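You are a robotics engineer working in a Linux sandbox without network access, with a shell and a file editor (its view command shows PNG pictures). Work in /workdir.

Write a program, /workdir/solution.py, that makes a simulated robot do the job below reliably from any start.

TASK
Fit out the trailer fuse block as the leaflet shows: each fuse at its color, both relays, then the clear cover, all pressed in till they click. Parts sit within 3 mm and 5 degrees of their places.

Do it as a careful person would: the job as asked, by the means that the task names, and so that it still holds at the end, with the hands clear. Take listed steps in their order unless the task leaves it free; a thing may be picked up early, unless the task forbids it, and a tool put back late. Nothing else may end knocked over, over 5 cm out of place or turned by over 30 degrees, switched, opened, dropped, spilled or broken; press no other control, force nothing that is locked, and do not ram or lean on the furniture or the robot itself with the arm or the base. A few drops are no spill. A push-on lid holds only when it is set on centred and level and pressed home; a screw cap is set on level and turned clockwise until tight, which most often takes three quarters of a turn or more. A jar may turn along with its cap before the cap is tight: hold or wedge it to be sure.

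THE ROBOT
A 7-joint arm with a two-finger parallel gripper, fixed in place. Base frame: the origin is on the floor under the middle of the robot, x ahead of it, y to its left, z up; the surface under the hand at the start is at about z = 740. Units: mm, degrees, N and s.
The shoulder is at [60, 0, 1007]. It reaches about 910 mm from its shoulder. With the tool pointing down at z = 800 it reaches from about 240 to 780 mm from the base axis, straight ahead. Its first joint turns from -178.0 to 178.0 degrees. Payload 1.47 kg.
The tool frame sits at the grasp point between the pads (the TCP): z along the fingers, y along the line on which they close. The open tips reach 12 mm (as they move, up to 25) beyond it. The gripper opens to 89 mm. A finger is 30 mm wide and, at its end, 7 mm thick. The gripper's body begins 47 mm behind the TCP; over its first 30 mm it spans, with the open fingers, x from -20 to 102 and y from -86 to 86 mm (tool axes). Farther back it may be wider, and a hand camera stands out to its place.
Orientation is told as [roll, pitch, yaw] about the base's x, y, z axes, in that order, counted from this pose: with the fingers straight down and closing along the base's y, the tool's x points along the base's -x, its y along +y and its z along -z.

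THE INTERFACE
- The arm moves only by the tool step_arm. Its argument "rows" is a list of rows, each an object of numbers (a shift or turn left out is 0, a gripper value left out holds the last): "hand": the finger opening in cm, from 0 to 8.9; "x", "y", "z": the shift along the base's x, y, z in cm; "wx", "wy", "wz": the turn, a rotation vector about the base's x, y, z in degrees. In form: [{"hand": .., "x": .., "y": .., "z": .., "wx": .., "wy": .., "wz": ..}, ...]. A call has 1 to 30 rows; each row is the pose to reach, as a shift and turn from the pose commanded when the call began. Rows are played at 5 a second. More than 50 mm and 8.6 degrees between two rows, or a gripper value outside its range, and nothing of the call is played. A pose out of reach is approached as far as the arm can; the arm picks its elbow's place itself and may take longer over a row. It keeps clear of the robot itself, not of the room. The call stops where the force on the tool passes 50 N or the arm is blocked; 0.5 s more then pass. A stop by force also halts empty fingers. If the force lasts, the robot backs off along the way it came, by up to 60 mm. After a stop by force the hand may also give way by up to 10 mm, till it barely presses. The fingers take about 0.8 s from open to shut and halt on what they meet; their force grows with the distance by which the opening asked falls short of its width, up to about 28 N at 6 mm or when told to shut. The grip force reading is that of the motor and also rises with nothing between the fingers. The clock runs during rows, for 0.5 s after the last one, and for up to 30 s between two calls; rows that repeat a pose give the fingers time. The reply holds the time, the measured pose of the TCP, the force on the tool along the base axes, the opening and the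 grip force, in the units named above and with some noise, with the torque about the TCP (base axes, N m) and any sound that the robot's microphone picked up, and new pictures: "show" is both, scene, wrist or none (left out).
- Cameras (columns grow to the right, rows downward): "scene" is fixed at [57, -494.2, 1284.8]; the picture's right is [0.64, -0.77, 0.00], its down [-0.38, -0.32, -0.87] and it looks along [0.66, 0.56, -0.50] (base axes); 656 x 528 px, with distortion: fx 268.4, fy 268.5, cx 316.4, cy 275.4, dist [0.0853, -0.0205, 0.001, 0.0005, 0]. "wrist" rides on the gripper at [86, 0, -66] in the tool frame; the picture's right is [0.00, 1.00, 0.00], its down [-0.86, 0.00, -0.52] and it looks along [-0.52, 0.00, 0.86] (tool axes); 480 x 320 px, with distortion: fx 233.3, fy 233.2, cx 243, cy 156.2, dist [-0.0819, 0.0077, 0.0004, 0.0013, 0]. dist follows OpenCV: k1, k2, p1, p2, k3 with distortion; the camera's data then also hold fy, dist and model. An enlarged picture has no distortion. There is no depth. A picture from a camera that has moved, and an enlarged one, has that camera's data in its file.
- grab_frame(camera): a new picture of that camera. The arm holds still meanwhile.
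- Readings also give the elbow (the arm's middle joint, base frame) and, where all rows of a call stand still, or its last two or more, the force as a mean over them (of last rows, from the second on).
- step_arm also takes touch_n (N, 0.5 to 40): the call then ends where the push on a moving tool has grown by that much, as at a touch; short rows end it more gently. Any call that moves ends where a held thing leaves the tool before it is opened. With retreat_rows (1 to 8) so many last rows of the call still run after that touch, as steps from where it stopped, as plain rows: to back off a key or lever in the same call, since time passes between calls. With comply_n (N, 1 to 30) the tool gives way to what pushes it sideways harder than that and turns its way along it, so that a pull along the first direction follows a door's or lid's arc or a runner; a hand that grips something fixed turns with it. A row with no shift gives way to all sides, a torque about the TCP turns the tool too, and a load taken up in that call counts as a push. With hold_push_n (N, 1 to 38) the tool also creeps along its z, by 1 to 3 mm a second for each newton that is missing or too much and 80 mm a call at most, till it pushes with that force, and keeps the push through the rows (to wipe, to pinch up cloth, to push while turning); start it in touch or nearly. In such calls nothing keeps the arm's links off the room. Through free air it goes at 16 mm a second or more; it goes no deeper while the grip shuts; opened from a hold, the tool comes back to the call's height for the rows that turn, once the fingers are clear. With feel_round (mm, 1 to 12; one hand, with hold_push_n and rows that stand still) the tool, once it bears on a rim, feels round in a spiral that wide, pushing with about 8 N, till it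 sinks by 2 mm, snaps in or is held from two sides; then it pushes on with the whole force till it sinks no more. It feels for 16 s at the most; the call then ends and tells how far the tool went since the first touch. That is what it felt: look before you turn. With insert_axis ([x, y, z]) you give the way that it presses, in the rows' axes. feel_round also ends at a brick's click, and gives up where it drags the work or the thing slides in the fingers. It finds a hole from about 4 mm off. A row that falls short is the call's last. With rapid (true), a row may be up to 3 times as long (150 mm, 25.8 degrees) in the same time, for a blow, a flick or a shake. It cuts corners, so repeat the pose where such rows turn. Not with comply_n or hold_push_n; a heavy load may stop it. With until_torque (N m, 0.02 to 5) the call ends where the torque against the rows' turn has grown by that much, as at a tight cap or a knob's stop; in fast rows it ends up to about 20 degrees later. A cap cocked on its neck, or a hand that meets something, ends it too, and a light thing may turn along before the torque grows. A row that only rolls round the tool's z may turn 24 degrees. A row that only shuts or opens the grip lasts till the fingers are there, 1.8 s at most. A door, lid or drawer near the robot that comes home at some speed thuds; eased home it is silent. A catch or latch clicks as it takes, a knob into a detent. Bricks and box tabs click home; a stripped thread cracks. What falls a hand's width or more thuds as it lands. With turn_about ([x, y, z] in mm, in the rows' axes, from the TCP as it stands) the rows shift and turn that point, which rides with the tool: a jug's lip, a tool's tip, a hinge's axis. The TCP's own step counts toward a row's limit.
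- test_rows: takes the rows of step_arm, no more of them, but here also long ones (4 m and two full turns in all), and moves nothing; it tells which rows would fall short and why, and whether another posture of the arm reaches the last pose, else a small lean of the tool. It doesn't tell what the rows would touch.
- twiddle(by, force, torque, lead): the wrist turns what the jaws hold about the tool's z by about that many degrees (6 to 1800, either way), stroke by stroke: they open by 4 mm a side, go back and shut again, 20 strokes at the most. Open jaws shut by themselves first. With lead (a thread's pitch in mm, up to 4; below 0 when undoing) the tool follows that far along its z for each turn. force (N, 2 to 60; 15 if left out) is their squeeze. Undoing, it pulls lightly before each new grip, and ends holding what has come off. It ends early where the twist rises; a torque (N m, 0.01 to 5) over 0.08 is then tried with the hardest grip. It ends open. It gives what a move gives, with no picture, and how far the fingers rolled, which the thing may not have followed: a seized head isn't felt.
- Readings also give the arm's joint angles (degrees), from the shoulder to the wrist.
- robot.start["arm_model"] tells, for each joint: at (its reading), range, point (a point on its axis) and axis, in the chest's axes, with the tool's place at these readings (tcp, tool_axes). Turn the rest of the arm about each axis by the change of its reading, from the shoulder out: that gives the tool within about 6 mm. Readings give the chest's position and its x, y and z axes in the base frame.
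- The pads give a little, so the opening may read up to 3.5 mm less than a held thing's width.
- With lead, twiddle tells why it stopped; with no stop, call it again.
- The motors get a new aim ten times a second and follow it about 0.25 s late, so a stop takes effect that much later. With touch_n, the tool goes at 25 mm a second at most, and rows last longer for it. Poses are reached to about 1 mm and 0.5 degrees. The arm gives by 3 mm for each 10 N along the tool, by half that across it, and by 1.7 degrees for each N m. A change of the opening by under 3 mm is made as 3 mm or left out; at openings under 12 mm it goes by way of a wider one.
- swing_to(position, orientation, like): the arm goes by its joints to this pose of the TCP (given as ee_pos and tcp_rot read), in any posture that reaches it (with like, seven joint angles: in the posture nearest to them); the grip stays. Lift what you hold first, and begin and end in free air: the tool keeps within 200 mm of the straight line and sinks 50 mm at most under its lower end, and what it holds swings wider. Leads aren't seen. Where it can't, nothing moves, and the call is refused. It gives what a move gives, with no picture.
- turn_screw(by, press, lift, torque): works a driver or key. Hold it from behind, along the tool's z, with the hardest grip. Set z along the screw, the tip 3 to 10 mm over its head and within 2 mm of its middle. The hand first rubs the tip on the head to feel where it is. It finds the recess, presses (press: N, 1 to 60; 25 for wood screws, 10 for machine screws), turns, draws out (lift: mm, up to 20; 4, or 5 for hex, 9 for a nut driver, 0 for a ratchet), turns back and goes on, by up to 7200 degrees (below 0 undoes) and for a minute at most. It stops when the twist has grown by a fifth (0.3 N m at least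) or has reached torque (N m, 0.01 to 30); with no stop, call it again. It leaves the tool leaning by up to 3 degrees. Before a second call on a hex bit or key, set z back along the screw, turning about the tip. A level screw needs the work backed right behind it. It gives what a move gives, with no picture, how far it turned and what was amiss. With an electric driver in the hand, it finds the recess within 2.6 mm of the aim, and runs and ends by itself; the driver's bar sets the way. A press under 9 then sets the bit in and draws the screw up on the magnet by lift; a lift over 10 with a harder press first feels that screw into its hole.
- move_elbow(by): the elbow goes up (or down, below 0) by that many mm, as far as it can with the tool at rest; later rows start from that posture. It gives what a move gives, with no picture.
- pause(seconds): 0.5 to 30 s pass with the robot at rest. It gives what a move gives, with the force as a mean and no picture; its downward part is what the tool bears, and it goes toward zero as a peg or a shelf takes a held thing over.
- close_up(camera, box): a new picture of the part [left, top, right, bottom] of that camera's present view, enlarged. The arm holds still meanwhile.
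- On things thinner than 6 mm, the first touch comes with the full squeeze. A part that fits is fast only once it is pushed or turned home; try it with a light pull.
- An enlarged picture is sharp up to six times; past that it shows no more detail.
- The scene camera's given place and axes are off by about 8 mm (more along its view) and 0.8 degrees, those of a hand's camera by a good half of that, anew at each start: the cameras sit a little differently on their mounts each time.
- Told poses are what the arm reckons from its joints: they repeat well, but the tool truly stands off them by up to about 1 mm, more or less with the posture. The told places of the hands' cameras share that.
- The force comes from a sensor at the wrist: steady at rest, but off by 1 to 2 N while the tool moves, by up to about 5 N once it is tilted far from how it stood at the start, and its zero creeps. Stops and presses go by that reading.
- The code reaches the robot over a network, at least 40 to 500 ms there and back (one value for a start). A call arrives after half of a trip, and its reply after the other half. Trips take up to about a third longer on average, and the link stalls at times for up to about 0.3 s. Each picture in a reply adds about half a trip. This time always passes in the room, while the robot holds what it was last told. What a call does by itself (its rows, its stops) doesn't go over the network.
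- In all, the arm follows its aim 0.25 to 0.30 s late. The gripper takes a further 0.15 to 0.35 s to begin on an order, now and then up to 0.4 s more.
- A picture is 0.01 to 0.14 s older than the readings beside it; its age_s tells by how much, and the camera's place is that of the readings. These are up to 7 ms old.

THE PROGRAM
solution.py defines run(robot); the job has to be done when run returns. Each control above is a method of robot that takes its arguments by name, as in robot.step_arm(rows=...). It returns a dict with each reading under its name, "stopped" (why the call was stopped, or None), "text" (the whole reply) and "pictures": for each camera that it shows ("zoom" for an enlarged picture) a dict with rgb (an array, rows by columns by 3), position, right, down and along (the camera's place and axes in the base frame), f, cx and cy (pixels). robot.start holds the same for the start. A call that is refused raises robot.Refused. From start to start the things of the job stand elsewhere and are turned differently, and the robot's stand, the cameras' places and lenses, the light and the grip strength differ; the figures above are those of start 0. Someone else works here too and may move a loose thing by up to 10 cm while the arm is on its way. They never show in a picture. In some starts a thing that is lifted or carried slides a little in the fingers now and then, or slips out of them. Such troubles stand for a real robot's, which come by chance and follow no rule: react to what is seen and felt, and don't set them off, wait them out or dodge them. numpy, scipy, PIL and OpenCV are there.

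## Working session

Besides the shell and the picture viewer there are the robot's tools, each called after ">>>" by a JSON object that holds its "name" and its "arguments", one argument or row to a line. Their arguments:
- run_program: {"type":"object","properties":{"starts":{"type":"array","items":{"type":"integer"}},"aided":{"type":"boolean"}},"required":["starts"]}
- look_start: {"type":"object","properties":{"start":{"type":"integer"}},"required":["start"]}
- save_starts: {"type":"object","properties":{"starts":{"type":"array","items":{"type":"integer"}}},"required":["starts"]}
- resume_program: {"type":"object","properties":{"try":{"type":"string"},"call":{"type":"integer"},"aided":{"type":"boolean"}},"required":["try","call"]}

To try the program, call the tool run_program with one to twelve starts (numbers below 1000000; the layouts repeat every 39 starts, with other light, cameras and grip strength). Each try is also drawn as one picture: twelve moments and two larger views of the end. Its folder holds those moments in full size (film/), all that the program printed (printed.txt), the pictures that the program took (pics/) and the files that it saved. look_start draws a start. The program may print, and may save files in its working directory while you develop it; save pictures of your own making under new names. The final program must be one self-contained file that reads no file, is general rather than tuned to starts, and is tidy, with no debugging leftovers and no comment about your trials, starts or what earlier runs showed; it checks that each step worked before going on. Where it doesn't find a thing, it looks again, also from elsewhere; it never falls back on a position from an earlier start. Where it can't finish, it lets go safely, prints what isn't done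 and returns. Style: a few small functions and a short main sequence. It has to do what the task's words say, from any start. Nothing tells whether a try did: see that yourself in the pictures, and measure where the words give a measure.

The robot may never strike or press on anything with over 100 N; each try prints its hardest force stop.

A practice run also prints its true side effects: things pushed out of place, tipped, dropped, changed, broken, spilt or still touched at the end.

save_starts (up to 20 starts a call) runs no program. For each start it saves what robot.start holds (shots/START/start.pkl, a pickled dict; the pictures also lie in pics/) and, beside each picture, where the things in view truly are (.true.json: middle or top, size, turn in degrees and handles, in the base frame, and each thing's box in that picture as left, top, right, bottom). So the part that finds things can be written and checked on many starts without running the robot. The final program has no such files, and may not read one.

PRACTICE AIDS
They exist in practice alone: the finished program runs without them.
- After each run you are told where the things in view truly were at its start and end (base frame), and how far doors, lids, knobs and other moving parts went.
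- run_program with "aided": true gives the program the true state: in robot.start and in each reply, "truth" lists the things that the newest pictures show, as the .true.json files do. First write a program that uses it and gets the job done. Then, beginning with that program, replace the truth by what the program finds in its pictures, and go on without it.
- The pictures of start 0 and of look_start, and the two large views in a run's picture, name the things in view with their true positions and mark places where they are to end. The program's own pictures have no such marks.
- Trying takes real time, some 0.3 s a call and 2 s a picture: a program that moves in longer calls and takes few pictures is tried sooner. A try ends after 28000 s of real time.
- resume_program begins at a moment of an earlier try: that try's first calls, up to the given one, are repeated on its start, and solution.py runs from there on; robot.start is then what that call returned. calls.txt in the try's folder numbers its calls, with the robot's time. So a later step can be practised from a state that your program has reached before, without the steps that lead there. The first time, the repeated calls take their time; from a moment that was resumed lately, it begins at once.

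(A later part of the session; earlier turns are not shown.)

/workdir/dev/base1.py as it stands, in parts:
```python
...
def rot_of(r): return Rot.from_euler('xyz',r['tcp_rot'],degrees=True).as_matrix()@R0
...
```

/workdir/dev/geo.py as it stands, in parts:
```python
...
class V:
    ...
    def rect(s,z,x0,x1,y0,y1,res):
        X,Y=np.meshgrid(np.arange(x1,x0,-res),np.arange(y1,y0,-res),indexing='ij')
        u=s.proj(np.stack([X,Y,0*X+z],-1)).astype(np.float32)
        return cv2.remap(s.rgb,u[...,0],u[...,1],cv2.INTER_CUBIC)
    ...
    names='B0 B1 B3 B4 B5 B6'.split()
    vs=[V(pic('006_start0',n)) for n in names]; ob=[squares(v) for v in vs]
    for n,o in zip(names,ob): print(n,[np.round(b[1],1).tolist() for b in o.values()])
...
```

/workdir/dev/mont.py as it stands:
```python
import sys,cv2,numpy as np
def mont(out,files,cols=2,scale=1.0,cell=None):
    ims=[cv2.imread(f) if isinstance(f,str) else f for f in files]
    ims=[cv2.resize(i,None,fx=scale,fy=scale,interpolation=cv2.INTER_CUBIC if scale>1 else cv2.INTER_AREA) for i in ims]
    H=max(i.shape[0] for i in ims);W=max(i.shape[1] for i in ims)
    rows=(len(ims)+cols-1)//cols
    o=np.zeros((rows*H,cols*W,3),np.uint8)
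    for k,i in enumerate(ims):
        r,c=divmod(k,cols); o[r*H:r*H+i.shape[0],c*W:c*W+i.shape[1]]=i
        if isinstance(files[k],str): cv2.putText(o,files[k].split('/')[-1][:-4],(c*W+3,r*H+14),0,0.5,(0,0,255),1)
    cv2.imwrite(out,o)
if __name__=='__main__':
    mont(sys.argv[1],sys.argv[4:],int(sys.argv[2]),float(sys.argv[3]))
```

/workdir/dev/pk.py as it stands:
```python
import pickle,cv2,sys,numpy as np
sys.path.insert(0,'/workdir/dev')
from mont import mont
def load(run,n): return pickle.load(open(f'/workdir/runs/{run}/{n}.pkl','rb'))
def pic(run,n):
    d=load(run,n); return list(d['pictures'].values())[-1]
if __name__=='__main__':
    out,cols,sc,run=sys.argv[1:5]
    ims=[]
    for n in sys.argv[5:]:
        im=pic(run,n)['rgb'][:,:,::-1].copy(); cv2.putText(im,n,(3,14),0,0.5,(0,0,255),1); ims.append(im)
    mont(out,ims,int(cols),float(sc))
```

```bash
cd /workdir; sed -E 's/ T \[[^]]*\]//; s/^go \[[^]]*\]/go/' runs/007_start0/printed.txt | cut -c1-210 | awk 'NR<=75' | sed -E 's/ q \[[^]]*\] \[\]//'; python3 dev/pk.py pics/a.png 4 1 007_start0 redpre redheld redabove redin redin2 redleft reddone relpre
```

```text
swing [436.8 342.2 845.1] [67, 41, 6, 119, 88, -63, -23] t 4.5 [437.0, 342.1, 844.9] [-0.4, 61.9, 172.6] F [-0.2, -0.6, 0.3] w 89.0 0.1
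grip 42 t 6.6 [437.2, 342.0, 845.0] [-0.3, 61.9, 172.6] F [-0.3, -0.5, 0.1] w 42.2 0.0
go t 8.0 [436.7, 342.0, 770.9] [-0.3, 61.9, 172.6] F [-0.4, -0.8, 0.1] w 42.2 0.1
go t 10.4 [436.7, 342.0, 763.5] [-0.2, 61.9, 172.7] F [-0.2, -0.6, 0.9] w 42.2 0.5 q [68, 54, 4, 115, 83, -64, -13] ['stopped in row 7: the force on the tool changed by as much as was aske']
go t 11.6 [436.8, 342.1, 764.6] [-0.3, 61.9, 172.6] F [0.0, -0.5, 0.3] w 42.2 0.0
grip 0 t 14.4 [436.8, 342.1, 764.6] [-0.3, 61.9, 172.6] F [-0.2, -0.5, 0.4] w 28.8 28.2
in hand [-13.42672489   0.          17.63491954] [[ 0.882  0.003  0.471]
 [-0.002  1.    -0.002]
 [-0.471  0.001  0.882]]
go t 16.1 [436.7, 342.6, 864.4] [-0.3, 61.9, 172.6] F [-0.1, -0.4, 0.0] w 28.8 27.6
REFUSED it found no way there; nothing moved
go t 21.3 [531.0, -139.9, 835.4] [-0.1, -28.2, 89.9] F [-0.1, 0.3, -0.4] w 28.8 28.2
go t 25.2 [531.8, -139.3, 820.8] [-0.1, -28.1, 89.9] F [0.2, 0.0, -0.8] w 28.8 28.0 q [-52, 68, 55, 64, 156, -75, -100] ['stopped in row 13: the force on the tool changed by as much as was ask']
tip z [ 531.99978981 -119.1496924   777.26819547]
go t 27.1 [531.8, -139.4, 820.8] [-0.1, -28.2, 90.0] F [-0.3, -0.2, 2.2] w 28.8 27.3
   tip z [ 532.  -119.2  777.3]
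go t 28.6 [531.6, -139.4, 820.8] [-0.3, -28.2, 90.0] F [0.4, -1.3, 3.8] w 28.8 28.1
   tip z [ 531.9 -119.2  777.3]
go t 30.1 [531.6, -139.4, 820.7] [-0.3, -28.2, 90.0] F [0.5, -1.3, 3.9] w 28.8 28.0
   tip z [ 531.9 -119.2  777.2]
go t 31.6 [531.4, -139.4, 820.2] [-0.3, -28.3, 90.0] F [0.1, -0.9, 5.2] w 28.8 27.9
   tip z [ 531.7 -119.1  776.7]
go t 33.1 [531.4, -139.4, 818.5] [-0.3, -28.2, 89.9] F [0.4, -1.0, 4.3] w 28.8 27.8
   tip z [ 531.8 -119.2  775. ]
go t 34.6 [531.5, -139.6, 818.2] [-0.1, -28.4, 89.9] F [-0.8, -0.2, 5.7] w 28.8 28.0
   tip z [ 531.7 -119.2  774.8]
go t 36.0 [531.4, -139.5, 818.0] [-0.3, -28.4, 90.0] F [0.0, -1.1, 7.2] w 28.8 28.2
   tip z [ 531.7 -119.1  774.6]
go t 37.5 [531.3, -139.7, 817.3] [-0.3, -28.4, 90.0] F [-0.2, -1.6, 8.7] w 28.8 28.4
   tip z [ 531.6 -119.3  773.9]
go t 38.9 [531.3, -139.7, 817.3] [-0.3, -28.4, 90.0] F [-0.5, -1.4, 9.4] w 28.8 28.4
   tip z [ 531.6 -119.3  773.9]
go t 40.3 [531.4, -139.7, 816.9] [-0.3, -28.5, 90.0] F [-0.7, -1.5, 10.8] w 28.8 27.9
   tip z [ 531.7 -119.2  773.5]
go t 42.1 [531.4, -139.7, 816.9] [-0.3, -28.4, 90.0] F [0.0, -1.5, 8.0] w 28.8 28.0
grip 40 t 44.4 [531.3, -139.8, 816.9] [-0.3, -28.5, 89.9] F [-0.2, -0.1, -0.4] w 40.0 0.1
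go t 45.9 [531.2, -138.8, 862.9] [0.1, -28.2, 89.8] F [0.0, 0.3, -0.3] w 40.0 0.0
grip 0 t 48.4 [531.1, -138.9, 862.8] [0.1, -28.2, 89.8] F [-0.2, 0.3, -0.3] w 0.0 22.5
go t 50.3 [531.1, -119.8, 850.4] [-0.1, -0.1, 89.9] F [0.0, 0.1, -0.1] w 0.0 23.0
go t 53.9 [531.3, -118.9, 832.2] [0.0, -0.2, 89.9] F [-0.1, 0.4, 0.7] w 0.0 23.4 q [-41, 48, 47, 84, 143, -64, -77] ['stopped in row 14: the force on the tool changed by as much as was ask']
top z 807.9000000000001
go t 55.4 [531.4, -118.9, 832.1] [-0.1, -0.2, 89.9] F [0.0, 0.2, 2.7] w 0.0 21.9
go t 56.8 [531.5, -119.0, 832.1] [-0.1, -0.1, 89.9] F [-0.9, 0.4, 6.5] w 0.0 21.7
go t 58.2 [531.7, -119.0, 832.0] [-0.1, -0.1, 89.9] F [-1.0, 0.1, 8.1] w 0.0 22.3
go t 59.8 [531.9, -119.0, 831.7] [-0.3, -0.1, 89.9] F [0.3, 0.2, 11.5] w 0.0 21.9
go t 61.3 [531.9, -119.1, 831.5] [-0.3, -0.1, 89.9] F [-0.1, 0.1, 13.3] w 0.0 22.0
go t 62.8 [531.9, -119.0, 831.2] [-0.4, -0.1, 89.9] F [-0.4, 0.3, 14.7] w 0.0 21.6
go t 64.3 [531.8, -119.0, 831.0] [-0.4, 0.0, 89.9] F [-0.8, 0.1, 16.9] w 0.0 22.3
go t 65.8 [531.5, -119.0, 830.7] [-0.4, 0.0, 89.9] F [-2.5, 0.4, 20.5] w 0.0 21.8
go t 67.2 [531.6, -119.0, 830.7] [-0.2, 0.0, 89.9] F [-5.9, 0.7, 23.7] w 0.0 22.1
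go t 68.8 [531.6, -119.0, 830.7] [-0.2, 0.0, 89.9] F [-6.6, 0.6, 25.7] w 0.0 22.1
go t 70.4 [531.0, -119.1, 827.2] [0.0, -0.2, 89.9] F [0.2, 0.2, 0.4] w 0.0 22.4 q [-41, 49, 47, 84, 142, -63, -77] ['heard: snap', 'stopped in row 3: the force on the tool passed its limit at 50 N (the ']
go t 71.8 [531.3, -119.0, 827.2] [-0.1, -0.2, 89.9] F [-0.7, 0.1, 4.0] w 0.0 21.7
go t 73.3 [531.3, -119.0, 827.1] [-0.1, -0.1, 89.9] F [-1.4, 0.5, 5.8] w 0.0 21.8
go t 74.7 [531.3, -119.0, 827.1] [-0.1, -0.1, 89.9] F [-2.4, 0.4, 9.5] w 0.0 22.4
go t 76.2 [531.3, -119.0, 827.1] [-0.1, -0.1, 89.9] F [-2.9, 0.6, 11.6] w 0.0 21.7
go t 77.7 [531.4, -119.0, 827.1] [-0.1, -0.1, 89.9] F [-4.0, 0.5, 15.3] w 0.0 21.8
go t 79.1 [531.8, -119.0, 879.8] [-0.1, -0.2, 89.9] F [0.2, 0.1, 0.2] w 0.0 22.6
swing [ 429.7 -362.9  846.7] [-29, 54, 0, 65, -32, 106, 146] t 84.6 [577.2, -210.3, 802.7] [22.0, 4.5, 37.7] F [3.7, -1.3, -1.9] w 0.0 22.5 q [-34, 46, 14, 77, -3, 79, 122] ['stopped: the force on the tool pass
grip 42 t 87.5 [577.6, -209.8, 802.9] [21.9, 4.8, 38.0] F [0.1, 0.4, 0.1] w 41.9 0.0
go t 89.1 [580.8, -212.1, 798.3] [23.2, 4.6, 38.3] F [-2.5, 2.0, 4.6] w 43.2 3.3 q [-33, 49, 13, 73, -3, 82, 121] ['stopped in row 3: the force on the tool passed its limit at 78 N (the ']
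go t 90.4 [579.6, -214.8, 799.1] [22.6, 4.7, 38.1] F [-1.3, -1.4, 0.8] w 42.2 0.1 q [-33, 48, 13, 74, -3, 81, 121] ['stopped in row 2: the force on the tool changed by as much as was aske']
go t 91.7 [580.6, -212.2, 799.0] [22.6, 4.5, 38.2] F [0.0, 0.1, 0.3] w 41.9 0.1
grip 0 t 94.7 [580.9, -212.1, 798.9] [22.4, 4.5, 38.2] F [-0.1, 0.4, 0.1] w 0.0 22.3
in hand [213.87158194   0.          50.82537497] [[ 0.078 -0.486  0.87 ]
 [ 0.38   0.822  0.425]
 [-0.922  0.297  0.249]]
go t 96.4 [580.6, -211.9, 899.3] [22.3, 4.5, 38.2] F [0.1, 0.0, -0.3] w 0.0 21.7
swing [ 620.1 -152.3 1106.8] [6, 7, 0, 111, -82, 73, -91] t 102.1 [620.4, -152.0, 1106.2] [-59.5, -60.4, -9.2] F [0.1, -0.3, 0.1] w 0.0 22.9
go t 103.6 [619.9, -152.4, 1028.7] [-59.4, -60.6, -9.3] F [-0.2, -0.3, 0.4] w 0.0 22.6
go t 108.0 [620.1, -152.3, 1008.2] [-59.4, -60.5, -9.4] F [0.0, -0.2, 0.2] w 0.0 22.0
tip z [ 531.28982055 -181.87141984  771.31562173]
go t 109.9 [620.1, -152.4, 1007.3] [-59.3, -60.5, -9.4] F [0.2, -0.2, 0.1] w 0.0 21.8
   tip z [ 531.4 -181.9  770.4]
go t 111.3 [619.9, -152.5, 1006.4] [-59.3, -60.5, -9.4] F [0.2, -0.1, 0.1] w 0.0 22.4
```

View /workdir/pics/a.png

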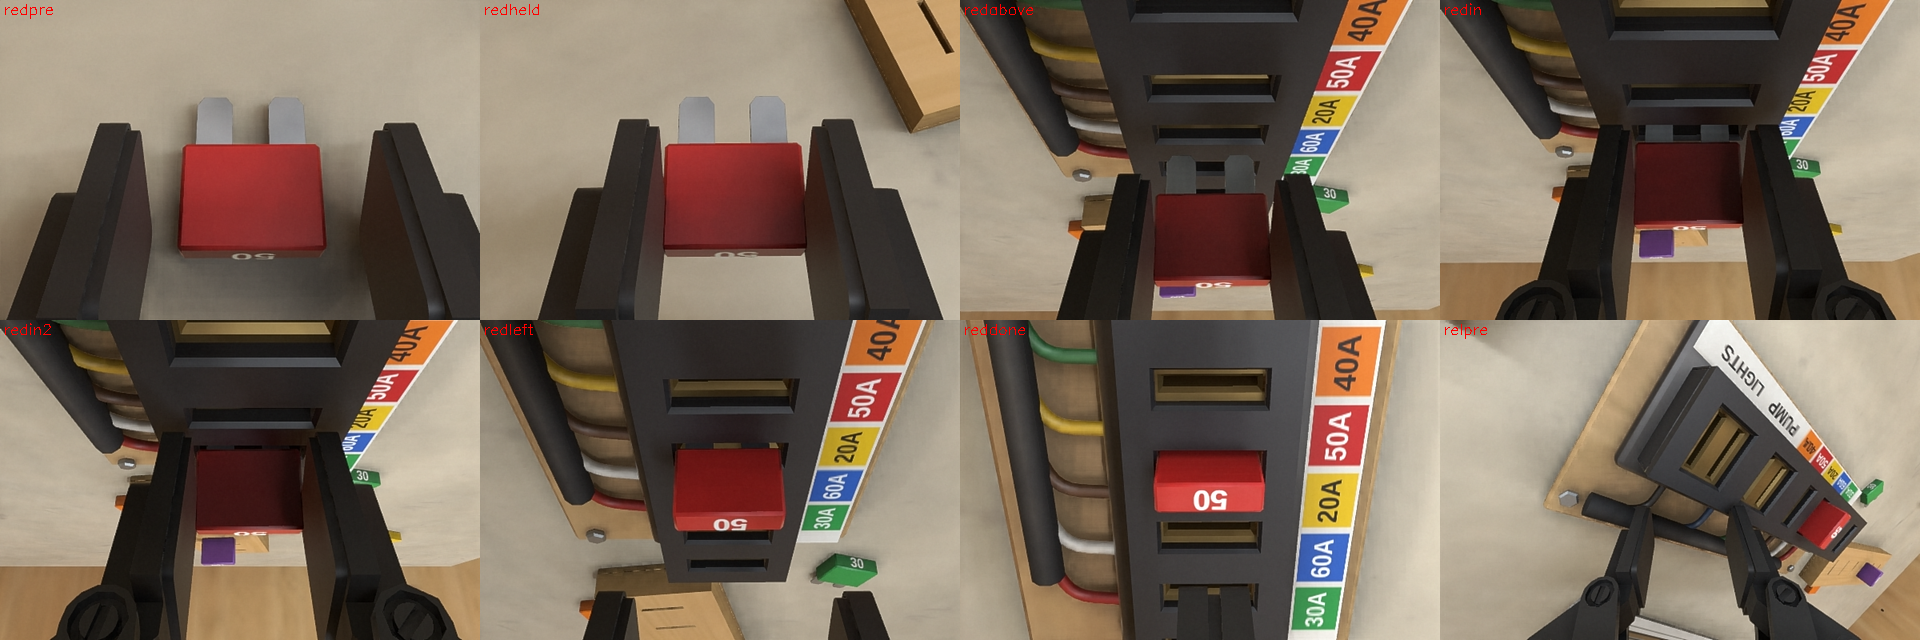

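```bash
cd /workdir
cat > dev/rectscene.py <<'E'
import pickle,cv2,numpy as np,json,sys
def proj(p,X):
    A=np.array([p['right'],p['down'],p['along']]); v=(X-p['position'])@A.T
    z=np.maximum(v[...,2:],1e-3); x=v[...,:2]/z; r2=(x**2).sum(-1,keepdims=True); k=p['dist']
    u=x*(1+k[0]*r2+k[1]*r2**2)*p['f']+[p['cx'],p['cy']]; u[(r2[...,0]>3)]=-1
    return u.astype(np.float32)
X,Y=np.meshgrid(np.arange(1200,-200,-6.),np.arange(1000,-900,-6.),indexing='ij')
ims=[]
for s in map(int,sys.argv[1:]):
    d=pickle.load(open(f'shots/{s}/start.pkl','rb')); p=d['pictures']['scene']
    u=proj(p,np.stack([X,Y,0*X+740],-1)); im=cv2.remap(p['rgb'],u[...,0],u[...,1],cv2.INTER_LINEAR)[:,:,::-1].copy()
    for x in range(0,1200,200): cv2.line(im,(0,(1200-x)//6),(4,(1200-x)//6),(255,255,0))
    for y in range(-800,1000,200): cv2.line(im,((1000-y)//6,0),((1000-y)//6,4),(255,255,0))
    cv2.circle(im,(1000//6,1140//6),120,(0,255,255)); cv2.putText(im,str(s),(3,16),0,.6,(0,0,255),2); ims.append(im)
while len(ims)%6: ims.append(0*im)
cv2.imwrite('pics/a.png',np.vstack([np.hstack(ims[i:i+6]) for i in range(0,len(ims),6)]))
E
python3 dev/rectscene.py $(seq 0 38)
```

```text
(no output)
```

View /workdir/pics/a.png

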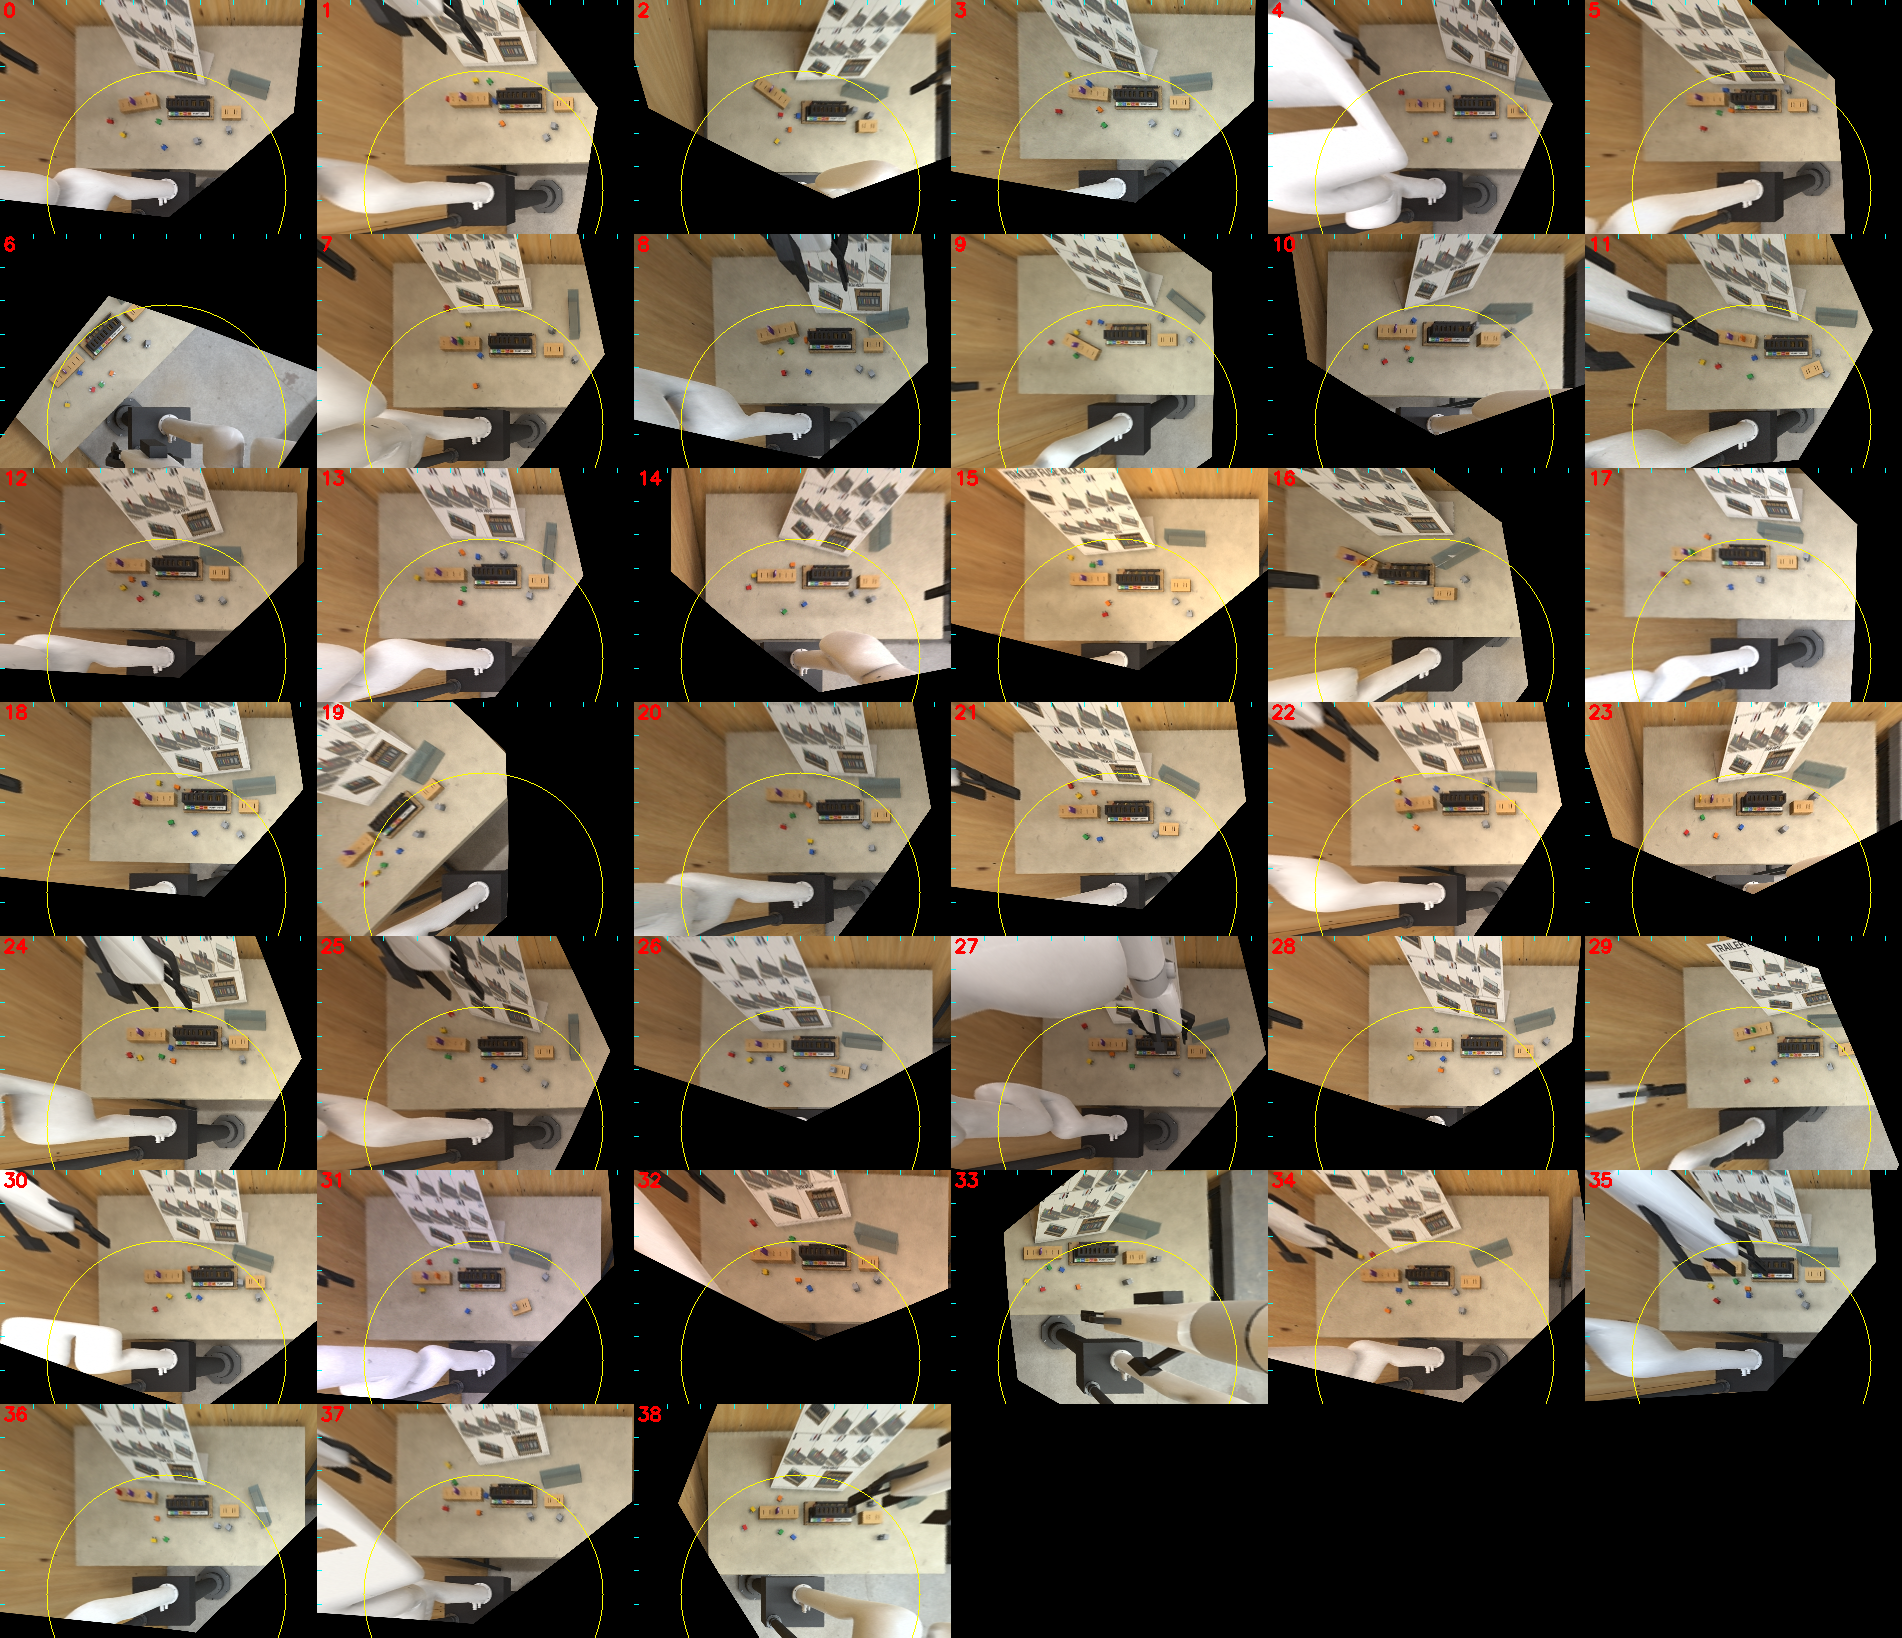

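```bash
cd /workdir/dev
cat > geo4.py <<'E'
from geo import *
from base1 import rot_of
cal=np.array([-2.121,-.454,1.734,.132,.029,-.016])
ims=[]
for n in('G89','G40','G0'):
    d=load('006_start0',n); v=V(d['pictures']['zoom'],cal); R=rot_of(d['arm']); p=np.array(d['arm']['ee_pos'])
    Z,Y=np.meshgrid(np.arange(30,-40,-.2),np.arange(-5,85,.2),indexing='ij')
    u=v.proj(p+np.stack([0*Z+15,Y,Z],-1)@R.T).astype(np.float32)
    im=cv2.remap((255*(v.rgb/255.)**.5).astype(np.uint8),u[...,0],u[...,1],cv2.INTER_CUBIC)[:,:,::-1].copy()
    for z in range(30,-40,-10): cv2.line(im,(0,(30-z)*5),(450,(30-z)*5),(255,255,0),1); cv2.putText(im,str(z),(420,(30-z)*5+12),0,.4,(0,0,255))
    for y in range(0,85,10): cv2.line(im,((y+5)*5,0),((y+5)*5,350),(255,255,0),1); cv2.putText(im,str(y),((y+5)*5,10),0,.4,(0,0,255))
    ims.append(im)
def grid(n,z,c,h,res):
    v=V(pic('006_start0',n),cal); im=v.rect(z,c[0]-h*.778,c[0]+h*.778,c[1]-h,c[1]+h,res)[:,:,::-1].copy(); return im
for n,z,c in(('F0',748.9,(460,55)),('R0',764,(404,-367))):
    v=V(pic('006_start0',n),cal); yaw=np.radians(67 if n=='F0' else -171); u=np.array([np.cos(yaw),np.sin(yaw),0]); w=np.array([-u[1],u[0],0])
    A,B=np.meshgrid(np.arange(-21.875,21.875,.125),np.arange(-28.125,28.125,.125),indexing='ij')
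    q=v.proj(np.array([*c,z])+B[...,None]*u+A[...,None]*w).astype(np.float32); im=cv2.remap(v.rgb,q[...,0],q[...,1],cv2.INTER_CUBIC)[:,:,::-1].copy()
    for k in range(-25,26,5): cv2.line(im,(225+k*8,0),(225+k*8,350),(255,255,0)); cv2.line(im,(0,175+k*8),(450,175+k*8),(255,255,0))
    ims.append(im)
ims.append(cv2.resize(pic('005_start0','../../runs/006_start0/Cs')['rgb'][:,:,::-1],(450,350)))
mont('../pics/a.png',ims,3,1.2)
E
python3 geo4.py; cp ../runs/005_start0/pics/070_zoom.png ../pics/b.png
```

```text
(no output)
```

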